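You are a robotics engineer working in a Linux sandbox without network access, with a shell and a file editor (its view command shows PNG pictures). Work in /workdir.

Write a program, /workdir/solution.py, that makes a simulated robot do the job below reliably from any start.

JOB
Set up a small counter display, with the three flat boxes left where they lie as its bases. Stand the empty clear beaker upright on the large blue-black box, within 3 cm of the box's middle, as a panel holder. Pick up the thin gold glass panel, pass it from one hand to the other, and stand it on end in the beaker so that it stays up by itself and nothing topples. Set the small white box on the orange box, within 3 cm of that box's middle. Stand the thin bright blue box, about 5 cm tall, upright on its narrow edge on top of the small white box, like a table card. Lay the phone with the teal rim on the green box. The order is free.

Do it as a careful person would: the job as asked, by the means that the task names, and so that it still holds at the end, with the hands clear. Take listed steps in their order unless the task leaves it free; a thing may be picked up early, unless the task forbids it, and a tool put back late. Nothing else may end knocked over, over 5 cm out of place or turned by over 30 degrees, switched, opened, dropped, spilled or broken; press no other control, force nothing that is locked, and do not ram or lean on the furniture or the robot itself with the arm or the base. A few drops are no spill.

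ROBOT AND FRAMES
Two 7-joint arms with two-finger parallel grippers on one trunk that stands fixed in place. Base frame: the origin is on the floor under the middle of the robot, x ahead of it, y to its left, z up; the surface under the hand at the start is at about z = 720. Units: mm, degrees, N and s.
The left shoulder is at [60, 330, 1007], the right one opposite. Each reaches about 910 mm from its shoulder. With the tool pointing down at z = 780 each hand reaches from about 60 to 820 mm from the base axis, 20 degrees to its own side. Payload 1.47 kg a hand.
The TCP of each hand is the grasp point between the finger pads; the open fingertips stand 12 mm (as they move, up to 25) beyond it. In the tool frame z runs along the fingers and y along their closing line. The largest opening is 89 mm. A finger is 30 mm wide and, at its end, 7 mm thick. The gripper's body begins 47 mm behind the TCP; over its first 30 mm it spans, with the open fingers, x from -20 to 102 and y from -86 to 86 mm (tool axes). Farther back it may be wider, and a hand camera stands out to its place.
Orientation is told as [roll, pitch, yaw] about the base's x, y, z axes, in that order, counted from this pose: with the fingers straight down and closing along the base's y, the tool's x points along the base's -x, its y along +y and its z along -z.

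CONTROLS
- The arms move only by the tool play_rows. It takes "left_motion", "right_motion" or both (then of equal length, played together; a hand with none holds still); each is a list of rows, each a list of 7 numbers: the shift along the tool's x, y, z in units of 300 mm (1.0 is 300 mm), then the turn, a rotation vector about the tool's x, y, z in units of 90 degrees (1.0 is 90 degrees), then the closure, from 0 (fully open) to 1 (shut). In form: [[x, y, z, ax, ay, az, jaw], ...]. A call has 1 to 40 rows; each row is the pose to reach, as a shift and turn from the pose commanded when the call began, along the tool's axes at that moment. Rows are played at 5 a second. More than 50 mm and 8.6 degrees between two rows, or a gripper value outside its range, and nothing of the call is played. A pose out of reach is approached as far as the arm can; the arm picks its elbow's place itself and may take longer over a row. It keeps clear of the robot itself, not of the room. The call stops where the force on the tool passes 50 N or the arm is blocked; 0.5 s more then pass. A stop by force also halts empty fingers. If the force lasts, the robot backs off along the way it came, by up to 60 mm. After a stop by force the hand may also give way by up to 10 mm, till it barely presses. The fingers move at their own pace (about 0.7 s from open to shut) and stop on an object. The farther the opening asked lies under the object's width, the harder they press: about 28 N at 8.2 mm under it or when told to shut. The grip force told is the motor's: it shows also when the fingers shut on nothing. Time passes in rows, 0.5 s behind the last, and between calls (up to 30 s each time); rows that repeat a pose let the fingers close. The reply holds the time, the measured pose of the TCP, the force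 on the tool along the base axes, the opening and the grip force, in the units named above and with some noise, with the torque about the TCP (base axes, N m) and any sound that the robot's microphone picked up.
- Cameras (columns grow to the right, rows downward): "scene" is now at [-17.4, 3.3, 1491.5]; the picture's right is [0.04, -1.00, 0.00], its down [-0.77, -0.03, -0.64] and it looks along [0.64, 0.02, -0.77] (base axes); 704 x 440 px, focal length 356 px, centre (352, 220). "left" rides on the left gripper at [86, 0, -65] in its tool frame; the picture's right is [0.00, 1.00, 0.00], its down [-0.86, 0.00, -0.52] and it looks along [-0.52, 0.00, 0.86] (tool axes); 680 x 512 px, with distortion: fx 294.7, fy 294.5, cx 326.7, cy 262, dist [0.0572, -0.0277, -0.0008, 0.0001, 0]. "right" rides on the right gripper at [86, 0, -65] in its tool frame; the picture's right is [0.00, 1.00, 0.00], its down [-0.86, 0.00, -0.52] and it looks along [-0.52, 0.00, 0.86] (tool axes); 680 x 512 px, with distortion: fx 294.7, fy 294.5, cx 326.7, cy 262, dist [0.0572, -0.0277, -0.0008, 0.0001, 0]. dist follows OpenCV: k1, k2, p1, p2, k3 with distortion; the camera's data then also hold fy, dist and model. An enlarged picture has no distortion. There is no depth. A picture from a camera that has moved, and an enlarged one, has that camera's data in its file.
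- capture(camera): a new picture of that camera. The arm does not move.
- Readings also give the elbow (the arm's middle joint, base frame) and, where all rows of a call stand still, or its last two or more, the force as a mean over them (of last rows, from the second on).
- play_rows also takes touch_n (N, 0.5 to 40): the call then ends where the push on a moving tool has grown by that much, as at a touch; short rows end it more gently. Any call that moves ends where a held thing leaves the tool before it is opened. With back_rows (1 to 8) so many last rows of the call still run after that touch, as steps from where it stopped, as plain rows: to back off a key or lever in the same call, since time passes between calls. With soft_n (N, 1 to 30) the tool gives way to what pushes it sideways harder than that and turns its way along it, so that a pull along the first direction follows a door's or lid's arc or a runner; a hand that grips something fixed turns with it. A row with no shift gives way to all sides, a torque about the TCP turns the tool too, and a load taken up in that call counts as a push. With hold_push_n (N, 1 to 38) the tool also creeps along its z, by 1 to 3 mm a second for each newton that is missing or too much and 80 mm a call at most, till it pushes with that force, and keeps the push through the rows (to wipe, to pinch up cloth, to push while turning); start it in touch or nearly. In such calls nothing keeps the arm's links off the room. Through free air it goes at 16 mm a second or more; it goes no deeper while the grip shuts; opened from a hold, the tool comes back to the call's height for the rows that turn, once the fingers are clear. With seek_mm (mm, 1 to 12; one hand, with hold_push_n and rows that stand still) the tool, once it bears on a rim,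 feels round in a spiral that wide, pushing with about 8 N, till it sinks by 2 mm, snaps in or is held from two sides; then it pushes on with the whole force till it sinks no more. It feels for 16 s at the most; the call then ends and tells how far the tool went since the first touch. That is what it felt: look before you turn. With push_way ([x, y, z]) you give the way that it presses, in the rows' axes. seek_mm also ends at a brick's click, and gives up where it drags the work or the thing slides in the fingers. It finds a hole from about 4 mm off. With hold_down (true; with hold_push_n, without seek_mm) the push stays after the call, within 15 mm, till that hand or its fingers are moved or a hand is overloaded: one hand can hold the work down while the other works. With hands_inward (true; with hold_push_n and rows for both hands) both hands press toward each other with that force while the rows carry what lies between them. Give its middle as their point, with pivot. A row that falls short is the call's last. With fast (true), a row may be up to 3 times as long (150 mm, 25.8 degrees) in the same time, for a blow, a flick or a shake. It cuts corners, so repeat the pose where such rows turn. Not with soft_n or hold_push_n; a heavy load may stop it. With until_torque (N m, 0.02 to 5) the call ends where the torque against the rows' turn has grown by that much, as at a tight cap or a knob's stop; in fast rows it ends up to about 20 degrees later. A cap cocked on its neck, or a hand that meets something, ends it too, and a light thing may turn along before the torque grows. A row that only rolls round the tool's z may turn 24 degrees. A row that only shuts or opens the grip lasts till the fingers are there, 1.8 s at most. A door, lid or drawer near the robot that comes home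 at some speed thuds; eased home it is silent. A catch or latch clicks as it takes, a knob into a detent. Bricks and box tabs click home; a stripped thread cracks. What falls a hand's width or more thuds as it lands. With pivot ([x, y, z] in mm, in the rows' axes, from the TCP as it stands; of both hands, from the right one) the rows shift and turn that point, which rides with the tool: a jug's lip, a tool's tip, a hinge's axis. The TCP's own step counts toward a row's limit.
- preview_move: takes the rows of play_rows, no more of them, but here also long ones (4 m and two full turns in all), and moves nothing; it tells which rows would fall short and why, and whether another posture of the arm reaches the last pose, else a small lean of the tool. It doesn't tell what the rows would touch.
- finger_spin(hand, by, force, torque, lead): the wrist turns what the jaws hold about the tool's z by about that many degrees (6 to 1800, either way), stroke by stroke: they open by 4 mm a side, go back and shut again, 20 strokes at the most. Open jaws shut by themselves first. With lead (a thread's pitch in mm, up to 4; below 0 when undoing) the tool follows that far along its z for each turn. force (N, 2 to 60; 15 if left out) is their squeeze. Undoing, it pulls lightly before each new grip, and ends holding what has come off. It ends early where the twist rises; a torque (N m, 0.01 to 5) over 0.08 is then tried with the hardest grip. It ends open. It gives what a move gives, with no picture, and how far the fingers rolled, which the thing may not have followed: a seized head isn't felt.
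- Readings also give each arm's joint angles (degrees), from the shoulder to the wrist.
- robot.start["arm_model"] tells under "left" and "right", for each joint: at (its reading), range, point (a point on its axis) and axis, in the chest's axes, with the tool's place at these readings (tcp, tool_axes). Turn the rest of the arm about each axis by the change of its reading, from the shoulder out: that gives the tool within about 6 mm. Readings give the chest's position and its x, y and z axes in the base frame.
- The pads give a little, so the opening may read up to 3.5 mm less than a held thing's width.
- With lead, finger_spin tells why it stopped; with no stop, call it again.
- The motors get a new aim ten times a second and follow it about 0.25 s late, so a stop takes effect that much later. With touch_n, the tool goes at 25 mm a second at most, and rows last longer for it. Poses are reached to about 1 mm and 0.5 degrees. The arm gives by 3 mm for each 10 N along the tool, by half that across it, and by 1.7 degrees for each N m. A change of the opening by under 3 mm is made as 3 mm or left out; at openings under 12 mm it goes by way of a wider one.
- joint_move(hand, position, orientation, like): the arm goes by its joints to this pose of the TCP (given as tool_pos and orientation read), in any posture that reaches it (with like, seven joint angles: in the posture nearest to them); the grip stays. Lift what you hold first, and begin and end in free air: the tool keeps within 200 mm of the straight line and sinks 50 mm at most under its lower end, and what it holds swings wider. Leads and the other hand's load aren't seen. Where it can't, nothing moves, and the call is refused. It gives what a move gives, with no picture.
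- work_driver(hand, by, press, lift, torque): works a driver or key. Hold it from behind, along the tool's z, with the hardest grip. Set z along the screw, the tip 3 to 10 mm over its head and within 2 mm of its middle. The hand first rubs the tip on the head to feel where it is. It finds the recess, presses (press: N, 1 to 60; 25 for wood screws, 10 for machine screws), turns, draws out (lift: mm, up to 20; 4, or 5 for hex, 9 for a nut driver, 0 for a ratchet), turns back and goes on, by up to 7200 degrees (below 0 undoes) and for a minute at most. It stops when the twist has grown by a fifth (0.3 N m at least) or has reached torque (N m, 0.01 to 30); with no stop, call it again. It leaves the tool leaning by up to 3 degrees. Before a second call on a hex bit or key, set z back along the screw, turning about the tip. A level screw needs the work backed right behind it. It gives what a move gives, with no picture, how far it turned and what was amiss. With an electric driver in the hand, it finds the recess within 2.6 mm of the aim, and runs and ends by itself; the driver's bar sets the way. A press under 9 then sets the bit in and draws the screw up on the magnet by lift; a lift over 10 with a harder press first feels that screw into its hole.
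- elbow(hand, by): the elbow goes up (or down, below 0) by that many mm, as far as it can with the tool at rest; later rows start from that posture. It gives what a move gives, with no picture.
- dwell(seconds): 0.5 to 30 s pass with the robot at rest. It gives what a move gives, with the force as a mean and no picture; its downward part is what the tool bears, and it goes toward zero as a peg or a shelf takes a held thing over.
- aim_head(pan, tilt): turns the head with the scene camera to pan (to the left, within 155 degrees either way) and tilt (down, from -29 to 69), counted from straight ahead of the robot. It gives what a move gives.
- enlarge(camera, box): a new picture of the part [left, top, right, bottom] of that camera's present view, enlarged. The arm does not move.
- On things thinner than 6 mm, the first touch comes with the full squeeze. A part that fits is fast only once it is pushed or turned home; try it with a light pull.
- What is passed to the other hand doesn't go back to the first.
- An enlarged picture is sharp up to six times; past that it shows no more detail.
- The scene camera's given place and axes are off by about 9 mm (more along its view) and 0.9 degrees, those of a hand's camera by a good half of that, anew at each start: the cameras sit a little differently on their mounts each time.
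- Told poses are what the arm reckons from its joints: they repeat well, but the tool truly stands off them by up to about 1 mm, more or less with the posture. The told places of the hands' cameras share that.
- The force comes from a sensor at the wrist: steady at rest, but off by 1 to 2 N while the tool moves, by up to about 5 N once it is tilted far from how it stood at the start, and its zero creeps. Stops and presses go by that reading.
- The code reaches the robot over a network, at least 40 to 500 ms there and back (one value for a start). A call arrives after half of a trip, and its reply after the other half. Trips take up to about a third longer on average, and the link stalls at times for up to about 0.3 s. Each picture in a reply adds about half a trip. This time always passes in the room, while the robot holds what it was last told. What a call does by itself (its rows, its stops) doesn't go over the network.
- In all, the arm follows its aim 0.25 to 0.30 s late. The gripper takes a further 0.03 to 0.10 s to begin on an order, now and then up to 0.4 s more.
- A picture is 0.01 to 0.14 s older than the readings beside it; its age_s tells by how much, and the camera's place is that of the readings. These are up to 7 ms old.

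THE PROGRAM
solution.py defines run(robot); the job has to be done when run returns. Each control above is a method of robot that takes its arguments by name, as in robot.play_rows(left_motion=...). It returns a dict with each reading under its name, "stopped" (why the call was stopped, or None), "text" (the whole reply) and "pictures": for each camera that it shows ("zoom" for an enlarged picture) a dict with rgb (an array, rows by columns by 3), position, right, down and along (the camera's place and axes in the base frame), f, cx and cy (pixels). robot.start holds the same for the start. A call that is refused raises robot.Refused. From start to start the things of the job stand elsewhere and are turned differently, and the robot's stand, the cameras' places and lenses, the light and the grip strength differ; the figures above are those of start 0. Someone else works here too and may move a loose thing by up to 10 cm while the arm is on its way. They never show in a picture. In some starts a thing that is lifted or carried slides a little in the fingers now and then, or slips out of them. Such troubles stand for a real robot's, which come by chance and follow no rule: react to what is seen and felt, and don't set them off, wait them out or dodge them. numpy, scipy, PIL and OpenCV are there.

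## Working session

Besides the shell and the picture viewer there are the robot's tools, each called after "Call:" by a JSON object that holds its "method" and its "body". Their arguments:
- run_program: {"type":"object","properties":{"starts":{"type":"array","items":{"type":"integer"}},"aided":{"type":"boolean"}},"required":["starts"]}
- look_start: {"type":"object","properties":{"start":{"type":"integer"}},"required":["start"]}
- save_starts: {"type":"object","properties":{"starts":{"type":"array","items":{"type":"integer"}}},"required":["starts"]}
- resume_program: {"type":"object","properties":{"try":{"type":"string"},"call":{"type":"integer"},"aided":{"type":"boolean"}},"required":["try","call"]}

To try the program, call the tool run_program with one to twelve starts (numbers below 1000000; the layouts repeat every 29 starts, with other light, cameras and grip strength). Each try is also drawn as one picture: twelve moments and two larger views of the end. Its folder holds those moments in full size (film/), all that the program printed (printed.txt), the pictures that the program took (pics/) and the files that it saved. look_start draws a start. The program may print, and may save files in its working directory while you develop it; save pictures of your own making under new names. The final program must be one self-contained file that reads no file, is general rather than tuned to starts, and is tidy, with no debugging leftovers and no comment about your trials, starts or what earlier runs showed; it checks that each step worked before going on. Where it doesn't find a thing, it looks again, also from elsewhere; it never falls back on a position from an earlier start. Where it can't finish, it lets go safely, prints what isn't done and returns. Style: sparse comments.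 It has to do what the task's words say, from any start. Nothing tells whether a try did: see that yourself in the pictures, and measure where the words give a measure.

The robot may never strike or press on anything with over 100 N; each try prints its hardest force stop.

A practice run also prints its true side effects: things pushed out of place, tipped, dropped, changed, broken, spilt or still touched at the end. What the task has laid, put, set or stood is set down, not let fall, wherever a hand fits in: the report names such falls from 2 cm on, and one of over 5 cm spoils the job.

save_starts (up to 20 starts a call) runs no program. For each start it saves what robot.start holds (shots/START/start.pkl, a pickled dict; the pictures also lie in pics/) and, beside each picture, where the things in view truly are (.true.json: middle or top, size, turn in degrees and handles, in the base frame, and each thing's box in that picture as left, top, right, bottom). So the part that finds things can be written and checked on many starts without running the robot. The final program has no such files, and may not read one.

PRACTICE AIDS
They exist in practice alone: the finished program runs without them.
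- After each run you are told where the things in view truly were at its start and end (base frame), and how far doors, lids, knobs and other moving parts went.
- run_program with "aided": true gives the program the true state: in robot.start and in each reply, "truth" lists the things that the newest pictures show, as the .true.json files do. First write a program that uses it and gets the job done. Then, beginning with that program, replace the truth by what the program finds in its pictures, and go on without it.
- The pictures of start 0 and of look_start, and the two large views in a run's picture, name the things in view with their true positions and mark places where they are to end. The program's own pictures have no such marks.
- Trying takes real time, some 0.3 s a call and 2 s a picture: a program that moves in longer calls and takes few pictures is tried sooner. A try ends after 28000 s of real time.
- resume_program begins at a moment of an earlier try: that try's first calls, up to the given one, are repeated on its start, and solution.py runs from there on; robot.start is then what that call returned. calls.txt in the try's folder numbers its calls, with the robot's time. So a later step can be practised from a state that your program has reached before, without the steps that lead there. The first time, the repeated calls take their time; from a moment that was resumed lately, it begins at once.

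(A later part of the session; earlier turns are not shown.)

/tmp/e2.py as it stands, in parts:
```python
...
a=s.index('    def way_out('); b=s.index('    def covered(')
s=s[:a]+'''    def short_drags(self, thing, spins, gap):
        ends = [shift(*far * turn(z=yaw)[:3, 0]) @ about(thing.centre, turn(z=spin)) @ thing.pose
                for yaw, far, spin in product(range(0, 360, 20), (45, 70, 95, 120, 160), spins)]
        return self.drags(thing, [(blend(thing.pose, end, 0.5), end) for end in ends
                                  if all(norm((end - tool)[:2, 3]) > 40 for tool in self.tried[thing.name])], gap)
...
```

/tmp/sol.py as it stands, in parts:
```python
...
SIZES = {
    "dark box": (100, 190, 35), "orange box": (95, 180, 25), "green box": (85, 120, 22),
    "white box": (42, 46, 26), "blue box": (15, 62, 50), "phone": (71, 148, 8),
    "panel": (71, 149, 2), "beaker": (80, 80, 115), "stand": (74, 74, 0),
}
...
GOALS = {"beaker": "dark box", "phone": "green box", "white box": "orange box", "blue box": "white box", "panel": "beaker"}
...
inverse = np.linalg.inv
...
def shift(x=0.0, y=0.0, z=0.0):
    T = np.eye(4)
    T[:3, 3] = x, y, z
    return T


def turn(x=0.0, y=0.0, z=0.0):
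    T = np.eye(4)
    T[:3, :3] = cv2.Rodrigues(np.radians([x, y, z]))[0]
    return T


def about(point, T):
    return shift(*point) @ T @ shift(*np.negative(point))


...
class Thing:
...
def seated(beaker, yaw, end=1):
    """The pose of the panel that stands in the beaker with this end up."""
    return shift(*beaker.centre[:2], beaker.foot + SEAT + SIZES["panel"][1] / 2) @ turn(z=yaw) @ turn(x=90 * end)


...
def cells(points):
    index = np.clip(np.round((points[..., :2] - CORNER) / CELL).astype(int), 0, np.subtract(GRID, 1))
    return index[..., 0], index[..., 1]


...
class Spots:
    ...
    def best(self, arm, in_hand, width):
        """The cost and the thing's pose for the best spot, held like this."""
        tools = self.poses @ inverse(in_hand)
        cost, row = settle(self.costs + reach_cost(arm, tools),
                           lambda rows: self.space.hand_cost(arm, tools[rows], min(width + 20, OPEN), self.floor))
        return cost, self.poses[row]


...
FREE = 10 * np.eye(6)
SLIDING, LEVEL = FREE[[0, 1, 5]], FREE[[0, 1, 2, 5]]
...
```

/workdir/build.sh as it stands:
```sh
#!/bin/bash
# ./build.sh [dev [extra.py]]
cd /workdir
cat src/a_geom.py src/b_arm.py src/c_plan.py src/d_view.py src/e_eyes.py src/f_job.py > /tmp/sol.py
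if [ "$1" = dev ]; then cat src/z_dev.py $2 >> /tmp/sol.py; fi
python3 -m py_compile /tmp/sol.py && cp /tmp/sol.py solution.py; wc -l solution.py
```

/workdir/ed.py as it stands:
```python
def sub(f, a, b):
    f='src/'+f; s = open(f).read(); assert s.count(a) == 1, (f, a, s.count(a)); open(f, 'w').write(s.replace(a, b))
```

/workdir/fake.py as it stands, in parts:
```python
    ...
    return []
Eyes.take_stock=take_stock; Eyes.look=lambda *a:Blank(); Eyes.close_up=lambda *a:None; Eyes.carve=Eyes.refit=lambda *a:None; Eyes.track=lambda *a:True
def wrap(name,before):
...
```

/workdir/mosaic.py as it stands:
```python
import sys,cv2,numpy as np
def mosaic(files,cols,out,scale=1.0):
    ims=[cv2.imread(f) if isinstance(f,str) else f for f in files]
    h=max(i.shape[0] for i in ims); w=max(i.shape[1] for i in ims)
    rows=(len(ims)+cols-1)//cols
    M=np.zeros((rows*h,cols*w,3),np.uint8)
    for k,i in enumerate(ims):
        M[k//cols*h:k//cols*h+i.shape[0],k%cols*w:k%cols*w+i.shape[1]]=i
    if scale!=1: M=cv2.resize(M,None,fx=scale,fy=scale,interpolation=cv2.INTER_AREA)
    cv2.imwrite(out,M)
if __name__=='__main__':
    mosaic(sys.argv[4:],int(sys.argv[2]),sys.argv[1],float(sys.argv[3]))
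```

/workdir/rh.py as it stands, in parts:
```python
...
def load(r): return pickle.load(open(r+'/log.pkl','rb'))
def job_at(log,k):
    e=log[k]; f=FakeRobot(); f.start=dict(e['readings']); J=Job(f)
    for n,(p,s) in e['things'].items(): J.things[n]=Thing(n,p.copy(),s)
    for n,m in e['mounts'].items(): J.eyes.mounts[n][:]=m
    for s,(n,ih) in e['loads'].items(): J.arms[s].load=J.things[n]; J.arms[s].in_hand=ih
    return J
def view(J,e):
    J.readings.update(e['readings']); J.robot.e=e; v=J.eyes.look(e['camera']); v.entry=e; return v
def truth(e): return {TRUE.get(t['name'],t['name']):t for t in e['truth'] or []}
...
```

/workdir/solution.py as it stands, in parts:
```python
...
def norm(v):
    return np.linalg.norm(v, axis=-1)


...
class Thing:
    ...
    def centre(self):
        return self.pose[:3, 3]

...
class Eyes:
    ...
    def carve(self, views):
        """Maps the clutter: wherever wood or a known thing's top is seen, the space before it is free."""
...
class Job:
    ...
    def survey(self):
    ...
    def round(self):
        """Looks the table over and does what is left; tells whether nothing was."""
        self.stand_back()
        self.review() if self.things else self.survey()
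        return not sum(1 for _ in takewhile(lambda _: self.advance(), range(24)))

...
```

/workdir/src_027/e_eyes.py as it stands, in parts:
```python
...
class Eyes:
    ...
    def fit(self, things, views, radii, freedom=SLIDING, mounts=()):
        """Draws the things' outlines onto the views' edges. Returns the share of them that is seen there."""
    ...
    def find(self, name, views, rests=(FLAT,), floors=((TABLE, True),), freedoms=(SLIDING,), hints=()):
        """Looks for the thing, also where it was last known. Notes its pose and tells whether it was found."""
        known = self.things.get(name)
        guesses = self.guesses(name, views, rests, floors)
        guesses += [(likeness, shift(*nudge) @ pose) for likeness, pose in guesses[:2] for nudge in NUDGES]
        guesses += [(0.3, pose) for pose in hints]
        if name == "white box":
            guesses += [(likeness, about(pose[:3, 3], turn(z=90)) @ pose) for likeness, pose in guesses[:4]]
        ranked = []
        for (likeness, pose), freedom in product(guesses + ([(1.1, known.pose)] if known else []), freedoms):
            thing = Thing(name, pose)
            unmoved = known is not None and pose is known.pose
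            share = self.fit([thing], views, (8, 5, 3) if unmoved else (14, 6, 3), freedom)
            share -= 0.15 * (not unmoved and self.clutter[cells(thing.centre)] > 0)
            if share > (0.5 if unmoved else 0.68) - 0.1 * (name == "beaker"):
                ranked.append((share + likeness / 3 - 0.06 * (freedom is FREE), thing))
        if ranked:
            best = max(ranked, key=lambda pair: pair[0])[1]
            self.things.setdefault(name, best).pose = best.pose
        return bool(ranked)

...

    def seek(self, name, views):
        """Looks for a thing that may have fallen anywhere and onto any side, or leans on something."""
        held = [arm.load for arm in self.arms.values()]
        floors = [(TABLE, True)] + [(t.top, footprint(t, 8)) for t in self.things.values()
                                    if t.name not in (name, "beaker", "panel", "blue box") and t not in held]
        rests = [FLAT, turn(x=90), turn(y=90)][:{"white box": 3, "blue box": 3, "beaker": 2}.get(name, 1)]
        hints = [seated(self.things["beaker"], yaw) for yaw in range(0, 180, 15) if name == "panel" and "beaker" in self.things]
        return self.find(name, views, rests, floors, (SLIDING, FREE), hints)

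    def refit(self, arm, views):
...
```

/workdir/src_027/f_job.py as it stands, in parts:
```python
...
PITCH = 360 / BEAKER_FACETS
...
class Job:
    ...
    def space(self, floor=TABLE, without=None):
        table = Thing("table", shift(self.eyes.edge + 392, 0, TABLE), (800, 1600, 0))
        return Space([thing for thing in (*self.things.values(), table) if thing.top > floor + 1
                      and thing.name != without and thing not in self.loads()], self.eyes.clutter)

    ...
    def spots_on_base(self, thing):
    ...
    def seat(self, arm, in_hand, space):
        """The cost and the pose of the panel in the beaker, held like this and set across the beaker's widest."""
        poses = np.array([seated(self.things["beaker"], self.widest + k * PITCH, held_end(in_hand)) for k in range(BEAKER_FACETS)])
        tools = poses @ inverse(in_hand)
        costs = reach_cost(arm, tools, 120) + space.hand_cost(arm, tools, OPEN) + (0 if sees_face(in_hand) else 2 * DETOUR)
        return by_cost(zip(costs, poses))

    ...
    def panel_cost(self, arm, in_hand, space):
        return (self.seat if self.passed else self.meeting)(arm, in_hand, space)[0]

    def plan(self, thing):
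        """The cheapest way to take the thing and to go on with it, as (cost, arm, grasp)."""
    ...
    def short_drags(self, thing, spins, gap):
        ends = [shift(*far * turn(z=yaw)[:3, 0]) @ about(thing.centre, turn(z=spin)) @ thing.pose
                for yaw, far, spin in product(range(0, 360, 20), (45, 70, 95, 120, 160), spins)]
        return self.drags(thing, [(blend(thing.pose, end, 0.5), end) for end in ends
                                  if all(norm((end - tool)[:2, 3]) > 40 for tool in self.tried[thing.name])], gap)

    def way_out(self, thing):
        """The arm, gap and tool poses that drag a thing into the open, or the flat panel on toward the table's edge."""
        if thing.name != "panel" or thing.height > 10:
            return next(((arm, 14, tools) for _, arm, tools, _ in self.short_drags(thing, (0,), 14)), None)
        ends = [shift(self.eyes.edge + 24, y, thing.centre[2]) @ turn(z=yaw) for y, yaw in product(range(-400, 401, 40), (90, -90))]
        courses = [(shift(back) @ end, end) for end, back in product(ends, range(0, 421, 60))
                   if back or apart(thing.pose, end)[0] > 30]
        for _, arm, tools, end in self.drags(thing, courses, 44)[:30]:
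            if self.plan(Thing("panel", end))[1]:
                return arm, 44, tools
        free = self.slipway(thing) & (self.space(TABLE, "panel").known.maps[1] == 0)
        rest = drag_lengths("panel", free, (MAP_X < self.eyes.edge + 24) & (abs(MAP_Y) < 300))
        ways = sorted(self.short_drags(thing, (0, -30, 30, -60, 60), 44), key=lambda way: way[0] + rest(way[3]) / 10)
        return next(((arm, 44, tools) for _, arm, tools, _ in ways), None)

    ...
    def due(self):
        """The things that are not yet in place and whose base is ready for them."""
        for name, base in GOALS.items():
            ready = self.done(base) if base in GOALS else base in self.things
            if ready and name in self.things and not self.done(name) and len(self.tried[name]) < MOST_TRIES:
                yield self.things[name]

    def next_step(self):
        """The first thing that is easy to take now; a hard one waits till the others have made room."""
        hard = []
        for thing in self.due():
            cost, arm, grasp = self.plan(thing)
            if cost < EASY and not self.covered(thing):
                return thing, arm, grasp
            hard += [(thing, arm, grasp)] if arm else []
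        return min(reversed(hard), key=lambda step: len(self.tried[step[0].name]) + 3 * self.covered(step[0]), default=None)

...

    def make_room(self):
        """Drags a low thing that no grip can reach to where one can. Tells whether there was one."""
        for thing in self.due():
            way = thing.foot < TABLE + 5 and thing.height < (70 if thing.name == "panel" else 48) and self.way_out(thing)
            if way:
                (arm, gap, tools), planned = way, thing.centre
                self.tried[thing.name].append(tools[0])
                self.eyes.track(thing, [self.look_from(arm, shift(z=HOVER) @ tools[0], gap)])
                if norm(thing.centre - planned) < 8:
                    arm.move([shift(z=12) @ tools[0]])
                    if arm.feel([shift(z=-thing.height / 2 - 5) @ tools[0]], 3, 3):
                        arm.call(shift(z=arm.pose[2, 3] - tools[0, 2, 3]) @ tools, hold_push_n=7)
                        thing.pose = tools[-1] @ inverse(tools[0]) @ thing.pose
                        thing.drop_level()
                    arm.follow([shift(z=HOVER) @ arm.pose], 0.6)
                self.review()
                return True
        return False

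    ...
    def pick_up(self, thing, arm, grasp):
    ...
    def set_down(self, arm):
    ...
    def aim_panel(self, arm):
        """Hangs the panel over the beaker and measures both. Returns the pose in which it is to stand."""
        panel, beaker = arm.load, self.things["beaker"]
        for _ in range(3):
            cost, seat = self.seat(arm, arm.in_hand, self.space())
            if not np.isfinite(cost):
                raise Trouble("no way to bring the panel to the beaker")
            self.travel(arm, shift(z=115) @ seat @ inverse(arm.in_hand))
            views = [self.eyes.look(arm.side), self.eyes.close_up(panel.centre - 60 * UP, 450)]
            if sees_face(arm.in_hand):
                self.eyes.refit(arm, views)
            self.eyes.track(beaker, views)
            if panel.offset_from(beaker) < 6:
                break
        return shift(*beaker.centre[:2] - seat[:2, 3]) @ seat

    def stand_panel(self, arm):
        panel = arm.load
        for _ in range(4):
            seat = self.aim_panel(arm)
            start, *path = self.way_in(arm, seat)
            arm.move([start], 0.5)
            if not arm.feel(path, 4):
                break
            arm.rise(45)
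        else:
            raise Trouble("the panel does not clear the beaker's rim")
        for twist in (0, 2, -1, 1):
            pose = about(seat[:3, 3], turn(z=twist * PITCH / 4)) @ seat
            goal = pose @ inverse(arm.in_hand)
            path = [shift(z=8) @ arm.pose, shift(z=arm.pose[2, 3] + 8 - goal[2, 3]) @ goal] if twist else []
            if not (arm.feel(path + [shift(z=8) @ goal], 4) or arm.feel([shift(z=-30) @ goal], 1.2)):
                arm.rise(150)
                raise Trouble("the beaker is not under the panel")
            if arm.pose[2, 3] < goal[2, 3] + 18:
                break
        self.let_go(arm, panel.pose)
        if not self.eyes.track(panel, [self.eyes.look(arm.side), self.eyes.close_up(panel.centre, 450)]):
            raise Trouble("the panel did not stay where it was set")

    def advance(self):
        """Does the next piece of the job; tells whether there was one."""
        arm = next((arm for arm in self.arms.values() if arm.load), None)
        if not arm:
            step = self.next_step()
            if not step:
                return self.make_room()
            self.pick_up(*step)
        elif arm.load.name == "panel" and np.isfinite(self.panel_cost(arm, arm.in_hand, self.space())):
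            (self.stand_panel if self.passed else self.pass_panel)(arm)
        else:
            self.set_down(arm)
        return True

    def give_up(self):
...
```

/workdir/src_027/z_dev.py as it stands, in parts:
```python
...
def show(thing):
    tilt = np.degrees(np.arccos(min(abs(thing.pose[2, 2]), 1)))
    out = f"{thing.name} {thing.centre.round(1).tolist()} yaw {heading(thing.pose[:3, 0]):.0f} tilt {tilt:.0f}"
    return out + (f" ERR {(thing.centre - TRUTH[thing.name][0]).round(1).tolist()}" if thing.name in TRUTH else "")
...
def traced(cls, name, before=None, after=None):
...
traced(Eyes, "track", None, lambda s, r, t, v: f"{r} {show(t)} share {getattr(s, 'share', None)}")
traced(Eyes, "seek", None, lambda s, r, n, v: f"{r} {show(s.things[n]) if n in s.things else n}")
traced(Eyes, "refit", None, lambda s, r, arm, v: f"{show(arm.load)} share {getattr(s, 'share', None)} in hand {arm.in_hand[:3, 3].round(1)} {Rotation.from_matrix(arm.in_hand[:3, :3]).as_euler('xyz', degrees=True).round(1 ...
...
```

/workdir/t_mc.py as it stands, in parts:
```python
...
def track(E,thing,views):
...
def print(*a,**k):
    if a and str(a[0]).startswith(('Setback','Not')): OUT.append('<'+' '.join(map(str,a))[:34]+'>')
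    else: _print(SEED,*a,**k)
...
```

```bash
cd /workdir && python3 - <<'E'
from ed import sub
sub('e_eyes.py','''    def seek(self, name, views):''','''    def trim(self, thing, views):
        """Corrects a place that is known by touch, as far as the views leave no doubt."""
        self.fit([thing], views, (8, 5, 3), SLIDING / 10)

    def seek(self, name, views):''')
sub('f_job.py','''            self.eyes.track(beaker, views)
''','''            self.eyes.trim(beaker, views)
''')
sub('f_job.py','''        for twist in (0, 2, -1, 1):
            pose = about(seat[:3, 3], turn(z=twist * PITCH / 4)) @ seat
            goal = pose @ inverse(arm.in_hand)
            path = [shift(z=8) @ arm.pose, shift(z=arm.pose[2, 3] + 8 - goal[2, 3]) @ goal] if twist else []
''','''        for twist, aside in ((0, 0), (2, 0), (-1, 0), (1, 0), (0, 4), (0, -4)):
            goal = seat @ turn(y=twist * PITCH / 4) @ shift(z=aside) @ inverse(arm.in_hand)
            path = [shift(z=8) @ arm.pose, shift(z=arm.pose[2, 3] + 8 - goal[2, 3]) @ goal] if twist or aside else []
''')
sub('f_job.py','''            return next(((arm, 14, tools) for _, arm, tools, _ in self.short_drags(thing, (0,), 14)), None)
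''','''            ways = self.short_drags(thing, (0,), 14)[:12]
            ways.sort(key=lambda way: way[0] + min(self.plan(Thing(thing.name, way[3]))[0], 40))
            return next(((arm, 14, tools) for _, arm, tools, _ in ways), None)
''')
sub('f_job.py','''    def next_step(self):
        """The first thing that is easy to take now; a hard one waits till the others have made room."""
        hard = []
        for thing in self.due():
''','''    def bars_others(self, panel):
        """Whether the panel, once it stood, would keep the hands from a thing that is still due."""
        self.things["panel"] = Thing("panel", seated(self.things["beaker"], 90))
        barred = any(not self.plan(thing)[1] for thing in self.due() if thing.name != "panel")
        self.things["panel"] = panel
        return barred

    def next_step(self, things):
        """The first thing that is easy to take now; a hard one waits till the others have made room."""
        hard = []
        for thing in things:
''')
sub('f_job.py','''    def make_room(self):
        """Drags a low thing that no grip can reach to where one can. Tells whether there was one."""
        for thing in self.due():
''','''    def make_room(self, things):
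        """Drags a low thing that no grip can reach to where one can. Tells whether there was one."""
        for thing in things:
''')
sub('f_job.py','''    def advance(self):
        """Does the next piece of the job; tells whether there was one."""
        arm = next((arm for arm in self.arms.values() if arm.load), None)
        if not arm:
            step = self.next_step()
            if not step:
                return self.make_room()
            self.pick_up(*step)
        elif arm.load.name == "panel" and np.isfinite(self.panel_cost(arm, arm.in_hand, self.space())):
            (self.stand_panel if self.passed else self.pass_panel)(arm)
        else:
            self.set_down(arm)
        return True
''','''    def fetch(self, things):
        """Picks up one of the things or drags one into reach. Tells whether it could."""
        step = self.next_step(things)
        if step:
            self.pick_up(*step)
        return bool(step) or self.make_room(things)

    def goes_on(self, arm):
        """Whether the held panel goes on toward its place; if not, it is laid across the beaker for now."""
        layable = np.isfinite(self.spots_on_base(arm.load).best(arm, arm.in_hand, arm.gap)[0])
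        waits = layable and len(self.tried["panel"]) < 3 and self.bars_others(arm.load)
        return not waits and np.isfinite(self.panel_cost(arm, arm.in_hand, self.space()))

    def advance(self):
        """Does the next piece of the job; tells whether there was one."""
        arm = next((arm for arm in self.arms.values() if arm.load), None)
        if not arm:
            waiting = [thing for thing in self.due() if thing.name == "panel" and thing.foot > self.things["beaker"].top - 5]
            return self.fetch([thing for thing in self.due() if thing not in waiting]) or self.fetch(waiting)
        if arm.load.name == "panel" and self.goes_on(arm):
            (self.stand_panel if self.passed else self.pass_panel)(arm)
        else:
            self.set_down(arm)
        return True
''')
sub('z_dev.py','''traced(Eyes, "seek",''','''traced(Eyes, "trim", None, lambda s, r, t, v: f"{show(t)} share {getattr(s, 'share', None)}")
traced(Job, "bars_others", None, lambda s, r, t: r)
traced(Eyes, "seek",''')
E
sed -i 's/Eyes.carve=Eyes.refit=lambda/Eyes.carve=Eyes.refit=Eyes.trim=lambda/' fake.py
(python3 fake.py $(seq 0 14) > /tmp/g1.txt 2>&1 & python3 fake.py $(seq 15 28) > /tmp/g2.txt 2>&1; wait); cat /tmp/g1.txt /tmp/g2.txt | grep -c LAY;  cat /tmp/g1.txt /tmp/g2.txt | grep "LAY\|Error\|Not" | cut -c1-260; python3 t_mc.py phone - 8 68 89 | sed 's/ ([0-9.]*)//g; s/  */ /g' | cut -c1-600; sed -n 50,72p runs/029_start241/calls.txt
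```

```text
0
8 8 | beake r 0.0 [phone 13] | white l 0.9 [phone 13] | blue l 0.2 [phone 13] [panel 14] | panel r 13.5 [phone 13] [phone 13] | phone l 13.3 MOVED [801. 88.] -29 [phone inf] <Setback: no way to take the phone> [phone inf] | drag l [796. 97.]>[701. 97.] | phone r 3.4 t 257 cpu 10
68 10 | beake r 0.1 | white l 0.2 | blue l 0.2 | panel r 11.5 | phone r 9.3 MOVED [798. -31.] 179 [phone inf] <Setback: no way to take the phone> [phone inf] <Not done: the phone is not in its > t 218 cpu 6
89 2 | beake r 0.0 | phone l 2.7 MOVED [743. 50.] -52 [phone inf] <Setback: no way to take the phone> [phone inf] | white l 0.2 [phone inf] | blue l 0.2 [phone inf] [panel 14] | panel r 13.5 [phone inf] LAY [phone 26] | phone l 25.8 | panel r 2.8 t 277 cpu 7
50 110.4 s play_rows
51 113.7 s play_rows
52 114.0 s capture
53 115.9 s play_rows
54 117.7 s play_rows
55 117.9 s capture
56 119.5 s play_rows
57 121.3 s play_rows
58 126.9 s play_rows
59 127.2 s enlarge
60 127.5 s enlarge
61 127.9 s capture
62 128.3 s capture
63 136.1 s play_rows
64 136.3 s capture
65 138.1 s play_rows
66 141.1 s play_rows
67 141.3 s capture
68 144.1 s play_rows
69 145.8 s play_rows
70 151.0 s play_rows
71 152.6 s elbow
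72 152.8 s capture
```

```bash
cd /workdir && ./build.sh dev
```

```text
1658 solution.py
```

Call:
{"method": "resume_program", "body": {"try": "029_start241", "call": 58, "aided": true}}

```text
start 241: the program ran to its end; ended at 1114 s after 454 calls; force stops 0; side effects: beaker tipped; picture: runs/031_start241/film.png
truly, at the start (base frame, mm): clear water beaker middle [540.0, -200.0, 778.0], turned 90.0 degrees; screen box middle [560.0, 41.0, 737.0], turned -22.0 degrees; gold glass back middle [780.0, -100.0, 816.0], turned 90.0 degrees; wipes box middle [822.0, 222.0, 733.0], turned 90.0 degrees; back cover box middle [554.0, 262.0, 732.0], turned 135.0 degrees; blue flux box middle [732.0, 354.0, 745.0], turned -17.0 degrees; teal phone middle [753.0, 97.0, 724.0], turned 143.0 degrees; battery box middle [518.0, -372.0, 731.0], turned -125.0 degrees
truly, at the end (base frame, mm): clear water beaker middle [442.0, 1.0, 39.0], turned 61.0 degrees; screen box middle [560.0, 41.0, 737.0], turned -22.0 degrees; gold glass back middle [780.0, -100.0, 816.0], turned 90.0 degrees; wipes box middle [555.0, 263.0, 758.0], turned -45.0 degrees; back cover box middle [554.0, 262.0, 732.0], turned 135.0 degrees; blue flux box middle [557.0, 263.0, 796.0], turned -44.0 degrees; teal phone middle [521.0, -373.0, 746.0], turned 55.0 degrees; battery box middle [518.0, -372.0, 731.0], turned -125.0 degrees; red phone middle [550.0, 550.0, 724.0], turned 90.0 degrees
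truly, parts that move: new phone battery pull tab turns from -9 (shut) to 180 (open) degrees: -9 at the start, -9 to -9 on the way, -9 at the end; ports drawer slides from 0 (shut) to 105 (open) mm: 0 at the start, 0 to 0 on the way, 0 at the end; brackets drawer slides from 0 (shut) to 105 (open) mm: 0 at the start, 0 to 0 on the way, 0 at the end; alcohol pump dish slides from 0 (shut) to 4 (open) mm: -0 at the start, -0 to -0 on the way, -0 at the end; charge key slides from 0 (shut) to 2 (open) mm: -0 at the start, -0 to -0 on the way, -0 at the end; swivel cap turns from 0 (shut) to 360 (open) degrees: 0 at the start, 0 to 0 on the way, 0 at the end; new phone battery lead turns from -10 (shut) to 170 (open) degrees: -0.1 at the start, -0.1 to -0.1 on the way, -0.1 at the end; scrap drawer slides from 0 (shut) to 105 (open) mm: 0 at the start, 0 to 0 on the way, 0 at the end
```

```bash
cd /workdir && cut -c1-190 runs/031_start241/dbg.txt | grep -v "travel\|set_opening\|elbow\|joint_move" | head -150
```

```text
[127]  > survey (call 0 pic 0) 
[127]     aim_head  
[128]   > sweep (call 1 pic 0) 
[184]   < sweep [] 
[184]   < take_stock ['beaker']
      panel [780.6, -100.0, 817.3] yaw 0 tilt 0 ERR [0.6, 0.0, 1.3]
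      stand [780.6, -100.0, 768.2] yaw 0 tilt 0
      dark box [560.5, 40.5, 737.5] yaw -22 tilt 0 ERR [0.5, -0.5, 0.5]
      orange box [554.2, 261.9, 732.5] yaw -45 tilt 0 ERR [0.2, -0.1, 0.5]
      green box [519.3, -372.5, 731.0] yaw 55 tilt 0 ERR [1.3, -0.5, 0.0]
      blue box [732.3, 354.8, 745.0] yaw -17 tilt 0 ERR [0.3, 0.8, 0.0]
      white box [822.7, 222.3, 733.0] yaw 90 tilt 0 ERR [0.7, 0.3, 0.0]
      phone [790.0, 39.1, 724.0] yaw -36 tilt 0 ERR [2.0, 0.1, 0.0]
      {'scene': [6.4, -9.8, -9.6, -0.3, -0.9, 0.6], 'left': [1.6, 2.4, 0.2, 0.5, 0.4, 0.3], 'right': [2.3, 2.2, 9.4, 0.2, -0.4, -0.7]} cpu 6.3
[184]   > sweep (call 27 pic 11) 
[243]   < sweep ['beaker'] 
[243]   < take_stock ['beaker']
      panel [780.7, -99.9, 817.1] yaw 0 tilt 0 ERR [0.7, 0.1, 1.1]
      stand [780.7, -99.9, 768.0] yaw 0 tilt 0
      dark box [560.7, 40.6, 737.5] yaw -22 tilt 0 ERR [0.7, -0.4, 0.5]
      orange box [554.3, 261.9, 732.5] yaw -45 tilt 0 ERR [0.3, -0.1, 0.5]
      green box [519.2, -372.2, 731.0] yaw 55 tilt 0 ERR [1.2, -0.2, 0.0]
      blue box [732.5, 354.6, 745.0] yaw -17 tilt 0 ERR [0.5, 0.6, 0.0]
      white box [822.7, 222.3, 733.0] yaw 90 tilt 0 ERR [0.7, 0.3, 0.0]
      phone [790.4, 39.1, 724.0] yaw -36 tilt 0 ERR [2.4, 0.1, 0.0]
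      {'scene': [7.7, -11.6, -9.4, -0.4, -1.0, 0.6], 'left': [1.5, 2.2, 0.5, 0.5, 0.4, 0.3], 'right': [2.7, 2.4, 9.6, 0.2, -0.5, -0.7]} cpu 14.0
[243]  < survey ['beaker'] cpu 23.1
[243]  < plan phone cost inf None 
[243]  < plan white box cost 4.2 left 
[243]  > pick_up (call 51 pic 21) white box left own 0.8 lean 20
[262]   < track True white box [821.7, 222.0, 733.0] yaw 90 tilt 0 ERR [-0.3, -0.0, 0.0] share [0.17, 0.48, 0.0, 1.0] 
[266]   < feel False left [818.5, 221.7, 747.4] [0.4, 20.3, -180.0] gap 76.0 grip 0.0 F [0.6, 0.2, 0.3] span 612 J [2, 64, 10, 61, -18, 36, 18]  
[272]  > set_down (call 58 pic 23) white box left
[278]       truth white box ([554.0, 262.0, 797.0], -45.0, 0) [784.0, 811.0]
[278]   < track True orange box [554.4, 261.8, 732.5] yaw -45 tilt 0 ERR [0.4, -0.2, 0.5] share [0.16, 0.0, 0.08, 0.91] 
[281]    < feel False left [556.4, 264.0, 778.0] [-0.2, 20.0, 44.9] gap 40.7 grip 26.3 F [0.6, 0.4, -0.2] span 482 J [-17, 33, 21, 107, 4, 56, -136]  
[284]    < feel True left [557.3, 264.6, 772.9] [-0.1, 20.0, 45.0] gap 40.7 grip 26.7 F [0.2, 0.2, 1.3] span 483 J [-16, 33, 20, 107, 4, 55, -136] stopped in row 7 (left hand): the force on 
[284]   < lower True above goal 0.3 
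[284]   > let_go (call 63 pic 24) white box [555.1, 262.4, 758.3] yaw -45 tilt 0 ERR [1.1, 0.4, -38.7]
[288]       truth white box ([555.0, 263.0, 758.0], -45.0, 0) [745.0, 771.0]
[288]   < track True white box [556.2, 262.4, 758.0] yaw -45 tilt 0 ERR [1.2, -0.6, 0.0] share [0.31, 0.49, 0.49, 0.86] 
[288]  < plan phone cost inf None 
[288]  < plan blue box cost 0.0 left 
[288]  > pick_up (call 66 pic 25) blue box left own 0.0 lean 0
[296]   < track True blue box [731.7, 353.8, 745.0] yaw -17 tilt 0 ERR [-0.3, -0.2, 0.0] share [0.0, 0.0, 0.0, 1.0] 
[301]   < feel False left [731.5, 353.8, 758.9] [0.3, 0.1, -106.2] gap 48.9 grip 0.0 F [0.7, 0.1, 0.1] span 595 J [10, 56, -18, 70, 18, 57, 63]  
[306]  > set_down (call 74 pic 27) blue box left
[308]       truth blue box ([556.0, 263.0, 836.0], -45.0, 1) [811.0, 861.0]
[308]   < track True white box [554.9, 262.4, 758.0] yaw -45 tilt 0 ERR [-0.1, -0.6, 0.0] share [0.76, 0.6, 0.59, 0.76] 
[312]    < feel False left [556.8, 262.4, 814.6] [-0.1, 0.2, -135.0] gap 14.8 grip 22.8 F [0.5, 0.0, 0.0] span 429 J [26, 19, -19, 121, 9, 41, 47]  
[314]    < feel True left [556.8, 262.6, 809.3] [0.3, -0.1, -134.5] gap 14.8 grip 22.3 F [-0.2, 0.3, 2.0] span 427 J [26, 20, -18, 121, 10, 41, 46] stopped in row 8 (left hand): the force on
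[314]   < lower True above goal -0.7 
[314]   > let_go (call 78 pic 28) blue box [556.8, 262.5, 795.3] yaw -44 tilt 0 ERR [0.8, -0.5, -40.7]
[318]       truth blue box ([557.0, 263.0, 796.0], -44.0, 0) [771.0, 821.0]
[318]   < track True blue box [557.1, 263.1, 796.0] yaw -44 tilt 0 ERR [0.1, 0.1, 0.0] share [1.0, 0.44, 0.37, 1.0] 
[318]  < plan phone cost inf None 
[318]    < plan phone cost 15.7 left 
[318]    < plan phone cost 21.7 left 
[318]    < plan phone cost 8.2 left 
[318]    < plan phone cost 7.6 left 
[318]    < plan phone cost 10.0 left 
[318]    < plan phone cost 26.5 left 
[318]    < plan phone cost 12.0 left 
[318]    < plan phone cost 8.0 left 
[318]    < plan phone cost 6.7 left 
[318]    < plan phone cost 6.5 left 
[318]    < plan phone cost 8.9 right 
[318]    < plan phone cost inf None 
[318]   < way_out phone ('left', 14, array([763., 197., 724.]), (np.float64(159.99999999999997), np.float64(0.0))) cpu 4.9
[327]   < track True phone [788.5, 39.1, 724.0] yaw -36 tilt 0 ERR [0.5, 0.1, 0.0] share [0.27, 0.21, 0.39, 0.92] 
[331]   < feel True left [785.3, 48.5, 757.1] [-0.1, -25.2, -59.8] gap 13.6 grip 0.6 F [0.2, 0.1, 0.6] span 629 J [23, 70, -12, 50, 38, 47, 118] stopped in row 7 (left hand): the force on th
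[342]   > review (call 87 pic 30) 
[347]       truth phone ([766.0, 193.0, 724.0], 147.0, 0) [720.0, 728.0]
[347]    < track True panel [780.1, -99.8, 817.1] yaw 0 tilt 0 ERR [0.1, 0.2, 1.1] share [0.31, 0.33, 0.25, 1.0] 
[347]    < track True blue box [557.4, 262.6, 796.0] yaw -44 tilt 0 ERR [0.4, -0.4, 0.0] share [1.0, 1.0, 1.0, 1.0] 
[347]    < track True phone [767.1, 193.7, 724.0] yaw -33 tilt 0 ERR [1.1, 0.7, 0.0] share [1.0, 1.0, 1.0, 1.0] 
[347]    < track True dark box [560.8, 40.9, 737.5] yaw -22 tilt 0 ERR [0.8, -0.1, 0.5] share [0.89, 0.88, 0.89, 0.89] 
[347]    < track True green box [518.9, -372.2, 731.0] yaw 55 tilt 0 ERR [0.9, -0.2, 0.0] share [0.92, 0.93, 0.92, 0.92] 
[347]    > sweep (call 93 pic 34) 
[408]    < sweep ['beaker'] 
[408]    < seek True beaker [543.2, 735.0, 777.6] yaw 81 tilt 87 ERR [-15.8, 694.0, -35.4] cpu 3.1
[408]   < review [] cpu 5.8
[408]  < plan beaker cost 61.1 left 
[408]  < plan phone cost 7.9 left 
[408]  > pick_up (call 119 pic 44) phone left own 3.7 lean 38
[416]   < track True phone [765.4, 192.0, 724.0] yaw -34 tilt 0 ERR [-0.6, -1.0, 0.0] share [0.0, 0.01, 0.0, 0.98] 
[420]   < feel False left [758.9, 181.6, 743.1] [0.2, 38.2, -123.3] gap 88.8 grip 0.0 F [0.8, -0.2, 0.5] span 602 J [14, 64, 14, 63, -60, 60, 111]  
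[423]   < feel True left [758.5, 181.2, 738.9] [-0.3, 37.9, -123.6] gap 88.8 grip 0.1 F [0.1, 0.4, 1.0] span 604 J [14, 64, 14, 62, -60, 60, 110] stopped in row 7 (left hand): the force on t
[428]  > set_down (call 128 pic 46) phone left
[428]     SOUND heard: thud
[435]       truth beaker ([442.0, 1.0, 39.0], 61.0, 89) [-8.0, 87.0]
[435]       truth phone ([522.0, -374.0, 786.0], 55.0, 0) [782.0, 790.0]
[435]   < track False green box [518.9, -372.2, 731.0] yaw 55 tilt 0 ERR [0.9, -0.2, 0.0] share [0.0, 0.0, 0.0, 0.0] 
[438]    < feel False left [508.8, -365.3, 771.2] [0.2, 38.1, 145.5] gap 70.8 grip 27.5 F [1.1, -0.1, -1.5] span 631 J [56, 73, 6, 47, -41, 29, 52]  
[440]    < feel True left [508.6, -365.4, 765.8] [-0.1, 37.8, 145.3] gap 70.8 grip 27.0 F [0.4, 0.0, 0.6] span 632 J [56, 74, 6, 46, -40, 30, 52] stopped in row 9 (left hand): the force on t
[440]   < lower True above goal 0.2 
[440]   > let_go (call 133 pic 47) phone [519.1, -372.6, 746.2] yaw -125 tilt 0 ERR [-2.9, 1.4, -39.8]
[444]       truth phone ([521.0, -373.0, 746.0], 55.0, 0) [742.0, 750.0]
[444]   < track True phone [520.3, -372.8, 746.0] yaw -125 tilt 0 ERR [-0.7, 0.2, 0.0] share [0.89, 0.9, 0.88, 0.9] 
[444]  < plan beaker cost 61.1 left 
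[444]  > pick_up (call 136 pic 48) beaker left own 0.0 lean 3
[452]   < track False beaker [543.2, 735.0, 777.6] yaw 81 tilt 87 ERR [101.2, 734.0, 738.6] share [0.9, 0.88, 0.9, 0.2] 
[452]     !! left [588.8, 728.1, 860.7] [-0.1, 3.2, 171.2] gap 88.8 grip 0.0 F [0.5, -0.2, 0.2] span 584 J [-45, 42, 11, 75, -6, 61, -43] 
[452]     !! right [360.4, -500.2, 1050.6] [-0.1, 0.0, 90.0] gap 88.8 grip 0.1 F [-0.4, -0.2, 0.2] span 396 J [-30, -26, 0, 128, 0, 78, 60] 
[452] Setback: the beaker is not where it was
[456]  > review (call 140 pic 49) 
[460]   < track True panel [780.1, -99.8, 817.1] yaw 0 tilt 0 ERR [0.1, 0.2, 1.1] share [0.52, 0.42, 0.36, 1.0] 
[460]   < track True blue box [557.5, 262.6, 796.0] yaw -44 tilt 0 ERR [0.5, -0.4, 0.0] share [1.0, 1.0, 1.0, 1.0] 
[460]   < track True phone [520.5, -373.6, 746.0] yaw -124 tilt 0 ERR [-0.5, -0.6, 0.0] share [0.62, 0.63, 0.62, 0.61] 
[460]   < track False beaker [543.2, 735.0, 777.6] yaw 81 tilt 87 ERR [101.2, 734.0, 738.6] share [0.63, 0.62, 0.61, 0.0] 
[460]   < track True dark box [560.9, 40.9, 737.5] yaw -22 tilt 0 ERR [0.9, -0.1, 0.5] share [0.89, 0.89, 0.89, 0.89] 
[460]   > sweep (call 145 pic 53) 
[523]   < sweep ['beaker'] 
[523]   < track True beaker [544.5, 736.2, 777.6] yaw 81 tilt 87 ERR [102.5, 735.2, 738.6] share [0.89, 0.89, 0.89, 0.73] 
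[523]  < review [] cpu 2.5
[523]  < plan beaker cost 64.2 left 
[523]  > pick_up (call 171 pic 63) beaker left own 0.0 lean 3
[528]   < track False beaker [544.5, 736.2, 777.6] yaw 81 tilt 87 ERR [102.5, 735.2, 738.6] share [0.89, 0.89, 0.73, 0.1] 
[528]     !! left [588.6, 729.2, 857.3] [0.1, -3.2, -8.8] gap 88.8 grip 0.0 F [0.0, -0.4, -0.3] span 584 J [-34, 43, -6, 75, 7, 61, 130] 
[528]     !! right [359.8, -500.1, 1050.2] [0.1, 0.1, 89.7] gap 88.8 grip 0.1 F [-0.3, 0.0, 0.3] span 396 J [-36, -26, 6, 128, 2, 78, 58] 
[528] Setback: the beaker is not where it was
[531]  > review (call 175 pic 64) 
[535]   < track True panel [780.1, -99.8, 817.1] yaw 0 tilt 0 ERR [0.1, 0.2, 1.1] share [0.49, 0.43, 0.35, 1.0] 
[535]   < track True blue box [557.5, 262.6, 796.0] yaw -44 tilt 0 ERR [0.5, -0.4, 0.0] share [1.0, 1.0, 1.0, 1.0] 
[535]   < track True phone [520.3, -373.7, 746.0] yaw -124 tilt 0 ERR [-0.7, -0.7, 0.0] share [0.63, 0.61, 0.65, 0.62] 
[535]   < track False beaker [544.5, 736.2, 777.6] yaw 81 tilt 87 ERR [102.5, 735.2, 738.6] share [0.61, 0.65, 0.62, 0.0] 
[535]   < track True dark box [560.8, 40.8, 737.5] yaw -22 tilt 0 ERR [0.8, -0.2, 0.5] share [0.89, 0.89, 0.89, 0.89] 
[535]   > sweep (call 180 pic 68) 
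[593]   < sweep ['beaker'] 
[593]   < track True beaker [543.8, 734.8, 777.6] yaw 82 tilt 87 ERR [101.8, 733.8, 738.6] share [0.89, 0.89, 0.89, 0.76] 
[593]  < review [] cpu 2.8
[593]  < plan beaker cost 67.3 left 
[593]  > pick_up (call 205 pic 78) beaker left own 0.2 lean 13
[599]   < track False beaker [543.8, 734.8, 777.6] yaw 82 tilt 87 ERR [101.8, 733.8, 738.6] share [0.89, 0.89, 0.76, 0.17] 
[599]     !! left [588.3, 728.2, 857.1] [0.4, 13.0, 171.9] gap 88.8 grip 0.1 F [0.6, 0.0, -0.3] span 555 J [-38, 38, -2, 85, 14, 50, -56] 
[599]     !! right [360.5, -500.2, 1049.2] [0.0, -0.2, 90.3] gap 88.8 grip 0.1 F [-0.5, 0.0, 0.3] span 396 J [-44, -27, 12, 128, 6, 78, 55] 
[599] Setback: the beaker is not where it was
[602]  > review (call 209 pic 79) 
[606]   < track True panel [780.1, -99.8, 817.1] yaw 0 tilt 0 ERR [0.1, 0.2, 1.1] share [0.51, 0.42, 0.34, 1.0] 
[606]   < track True blue box [557.3, 262.5, 796.0] yaw -44 tilt 0 ERR [0.3, -0.5, 0.0] share [1.0, 1.0, 1.0, 1.0] 
[606]   < track True phone [520.3, -373.4, 746.0] yaw -124 tilt 0 ERR [-0.7, -0.4, 0.0] share [0.58, 0.58, 0.61, 0.6] 
[606]   < track False beaker [543.8, 734.8, 777.6] yaw 82 tilt 87 ERR [101.8, 733.8, 738.6] share [0.58, 0.61, 0.6, 0.0] 
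[606]   < track True dark box [560.9, 41.0, 737.5] yaw -22 tilt 0 ERR [0.9, -0.0, 0.5] share [0.89, 0.89, 0.89, 0.89] 
[606]   > sweep (call 214 pic 83) 
[666]   < sweep ['beaker'] 
[666]   < track True beaker [544.2, 735.4, 777.6] yaw 82 tilt 87 ERR [102.2, 734.4, 738.6] share [0.89, 0.89, 0.89, 0.75] 
[666]  < review [] cpu 2.6
[666]  < plan beaker cost 71.5 left 
[666]  > pick_up (call 240 pic 93) beaker left own 0.2 lean 7
[671]   < track False beaker [544.2, 735.4, 777.6] yaw 82 tilt 87 ERR [102.2, 734.4, 738.6] share [0.89, 0.89, 0.75, 0.16] 
```

View /workdir/runs/031_start241/film.png

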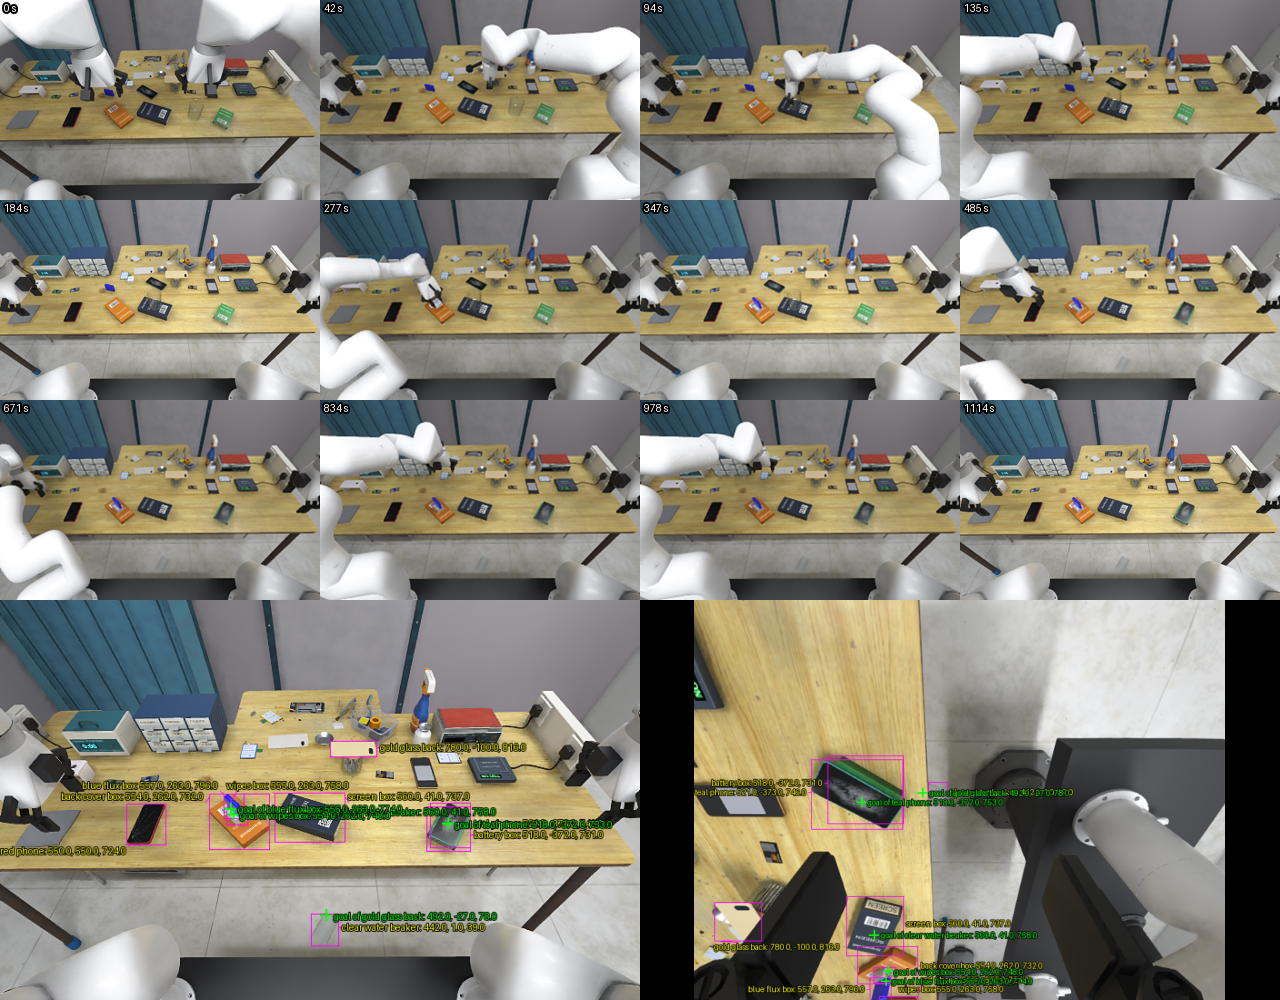

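```bash
cd /workdir && cp final_027.py solution.py && cat > t_bs.py <<'E'
"""Does seek find a forgotten beaker? All logged sweeps after the survey."""
from rh import *
from multiprocessing import Pool
def one(r):
    out=[]
    try: log=load(r); J0=job_at(log,0)
    except Exception as e: return out
    starts=[k for k,e in enumerate(log) if e['tag']=='review/sweep' and log[k-1]['tag']!='review/sweep']
    if not starts: return out
    first=[e for e in log if e['tag'].startswith('survey') and (e['camera']!='scene' or e['box'])]
    k0=next(k for k,e in enumerate(log) if not e['tag'].startswith('survey'))
    J0=job_at(log,k0); J0.eyes.carve([view(J0,e) for e in first])
    seen=set()
    for k in starts:
        es=list(takewhile(lambda e:e['tag']=='review/sweep',log[k:]))[:10]
        tr=[t for t in (truth(e).get('beaker') for e in es) if t]
        if not tr: continue
        tr=tr[0]; key=(tuple(np.round(np.array(tr['centre'])/8)),)
        if key in seen: continue
        seen.add(key)
        J=job_at(log,k); J.eyes.clutter,J.eyes.bare,J.eyes.edge=J0.eyes.clutter,J0.eyes.bare,J0.eyes.edge
        if any(a.load and a.load.name=='beaker' for a in J.arms.values()) or 'dark box' not in J.things: continue
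        J.things.pop('beaker',None)
        V=[view(J,e) for e in es]; t0=time.time()
        ok=J.eyes.seek('beaker',V); err=norm(J.things['beaker'].centre-tr['centre']) if ok else -1
        out.append((r[5:],k,tr['centre'],tr['tilt'],ok,round(float(err),1),J.things['beaker'].centre.round().tolist() if ok and err>8 else '',round(time.time()-t0,1)))
    return out
if __name__=='__main__':
    runs=sorted(r[:-8] for r in glob.glob('runs/*/log.pkl') if int(r[5:8])>=int(sys.argv[1]))
    with Pool(2) as p: R=sum(p.map(one,runs,1),[])
    good=[r for r in R if 0<=r[5]<8]; print(len(R),'good',len(good),'on box',sum(r[2][2]>800 and r[3]<5 for r in good),'mean s',np.mean([r[-1] for r in R]).round(1))
    for r in R:
        if r not in good: print(*r)
E
timeout 570 python3 t_bs.py 17 | cut -c1-160
```

```text
93 good 49 on box 42 mean s 4.1
017_start13 19 [595.0, 176.0, 813.0] 0 False -1.0  3.8
017_start3 18 [310.0, 67.0, 813.0] 0 False -1.0  4.0
018_start13 20 [595.0, 176.0, 813.0] 0 False -1.0  3.9
018_start13 73 [597.0, 177.0, 813.0] 0 False -1.0  3.7
018_start6 21 [552.0, 124.0, 813.0] 0 False -1.0  4.3
018_start9 26 [560.0, 39.0, 813.0] 0 False -1.0  4.3
019_start12 34 [523.0, 15.0, 813.0] 0 False -1.0  4.0
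019_start13 19 [593.0, 175.0, 813.0] 0 False -1.0  4.3
019_start22 27 [562.0, -21.0, 813.0] 0 False -1.0  4.4
019_start23 23 [332.0, -17.0, 813.0] 0 True 775.4 [728.0, 648.0, 760.0] 4.1
019_start9 23 [560.0, 39.0, 813.0] 0 False -1.0  3.5
020_start12 45 [522.0, 15.0, 813.0] 0 False -1.0  3.5
020_start17 30 [509.0, 7.0, 813.0] 0 False -1.0  4.6
020_start21 38 [362.0, 17.0, 813.0] 0 True 760.9 [631.0, -694.0, 780.0] 3.9
020_start23 26 [333.0, -16.0, 813.0] 0 True 772.9 [728.0, 646.0, 760.0] 4.2
020_start25 33 [440.0, 105.0, 813.0] 0 False -1.0  4.4
020_start27 23 [504.0, -7.0, 813.0] 0 False -1.0  4.1
020_start3 35 [315.0, 64.0, 813.0] 0 False -1.0  4.1
021_start14 29 [442.0, 136.0, 813.0] 0 False -1.0  3.2
021_start17 30 [510.0, 6.0, 813.0] 0 True 415.1 [888.0, -161.0, 773.0] 4.4
021_start21 33 [360.0, 17.0, 813.0] 0 False -1.0  2.7
021_start23 26 [332.0, -17.0, 813.0] 0 True 775.4 [728.0, 648.0, 760.0] 3.8
021_start32 33 [315.0, 62.0, 813.0] 0 True 661.3 [974.0, 80.0, 760.0] 3.4
021_start37 26 [485.0, 96.0, 813.0] 0 False -1.0  3.5
021_start39 26 [542.0, -74.0, 813.0] 0 False -1.0  3.7
024_start226 23 [330.0, -16.0, 813.0] 0 True 784.7 [621.0, -744.0, 778.0] 3.9
025_start10 26 [540.0, -76.0, 813.0] 0 False -1.0  4.1
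025_start14 26 [441.0, 136.0, 813.0] 0 False -1.0  4.0
025_start16 44 [478.0, 71.0, 813.0] 0 True 549.0 [932.0, -230.0, 747.0] 3.9
025_start19 31 [483.0, 25.0, 813.0] 0 False -1.0  3.9
025_start32 33 [316.0, 62.0, 813.0] 0 False -1.0  3.0
025_start37 23 [486.0, 95.0, 813.0] 0 False -1.0  4.2
025_start39 26 [541.0, -76.0, 813.0] 0 True 809.9 [522.0, 732.0, 760.0] 3.6
026_start13 19 [592.0, 176.0, 813.0] 0 False -1.0  3.5
026_start17 36 [509.0, 7.0, 813.0] 0 True 415.1 [887.0, -160.0, 774.0] 3.6
026_start3 30 [315.0, 65.0, 813.0] 0 False -1.0  3.7
026_start32 33 [317.0, 62.0, 813.0] 0 True 859.0 [621.0, -740.0, 777.0] 3.3
026_start39 26 [541.0, -75.0, 813.0] 0 False -1.0  3.7
026_start9 33 [560.0, 41.0, 813.0] 0 True 695.0 [544.0, 735.0, 778.0] 3.4
028_start32 33 [315.0, 62.0, 813.0] 0 True 859.5 [624.0, -739.0, 775.0] 3.7
028_start39 26 [541.0, -75.0, 813.0] 0 False -1.0  3.5
030_start235 27 [314.0, 64.0, 813.0] 0 False -1.0  3.8
030_start246 29 [441.0, 135.0, 813.0] 0 False -1.0  3.8
031_start241 53 [442.0, 1.0, 39.0] 89 True 1046.4 [545.0, 735.0, 778.0] 3.5
```

```bash
cd /workdir && python3 - <<'E'
from ed import sub
sub('e_eyes.py','''        hints = [seated(self.things["beaker"], yaw) for yaw in range(0, 180, 15) if name == "panel" and "beaker" in self.things]
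        return self.find(name, views, rests, floors, (SLIDING, FREE), hints)
''','''        return self.find(name, views, rests, floors, (SLIDING, FREE), self.hints(name))

    def hints(self, name):
        """Poses on its base, where glass does not stand out by its colour."""
        base = self.things.get(GOALS.get(name))
        if base and name == "beaker":
            height = (base.size[2] + SIZES[name][2]) / 2
            return [base.pose @ shift(x, y, height) for x, y in product((-20, 0, 20), range(-60, 61, 20))]
        return [seated(base, yaw) for yaw in range(0, 180, 15)] if base and name == "panel" else []
''')
sub('e_eyes.py','''            share -= 0.15 * (not unmoved and self.clutter[cells(thing.centre)] > 0)
''','''            share -= 0.15 * (not unmoved and not self.bare[cells(thing.centre)])
''')
E
timeout 575 python3 t_bs.py 20 | cut -c1-160
```

```text
58 good 55 on box 53 mean s 6.6
025_start16 44 [478.0, 71.0, 813.0] 0 True 549.0 [932.0, -230.0, 747.0] 7.5
026_start3 30 [315.0, 65.0, 813.0] 0 True 8.5 [307.0, 65.0, 814.0] 7.1
031_start241 53 [442.0, 1.0, 39.0] 89 True 1046.4 [545.0, 735.0, 778.0] 7.4
```

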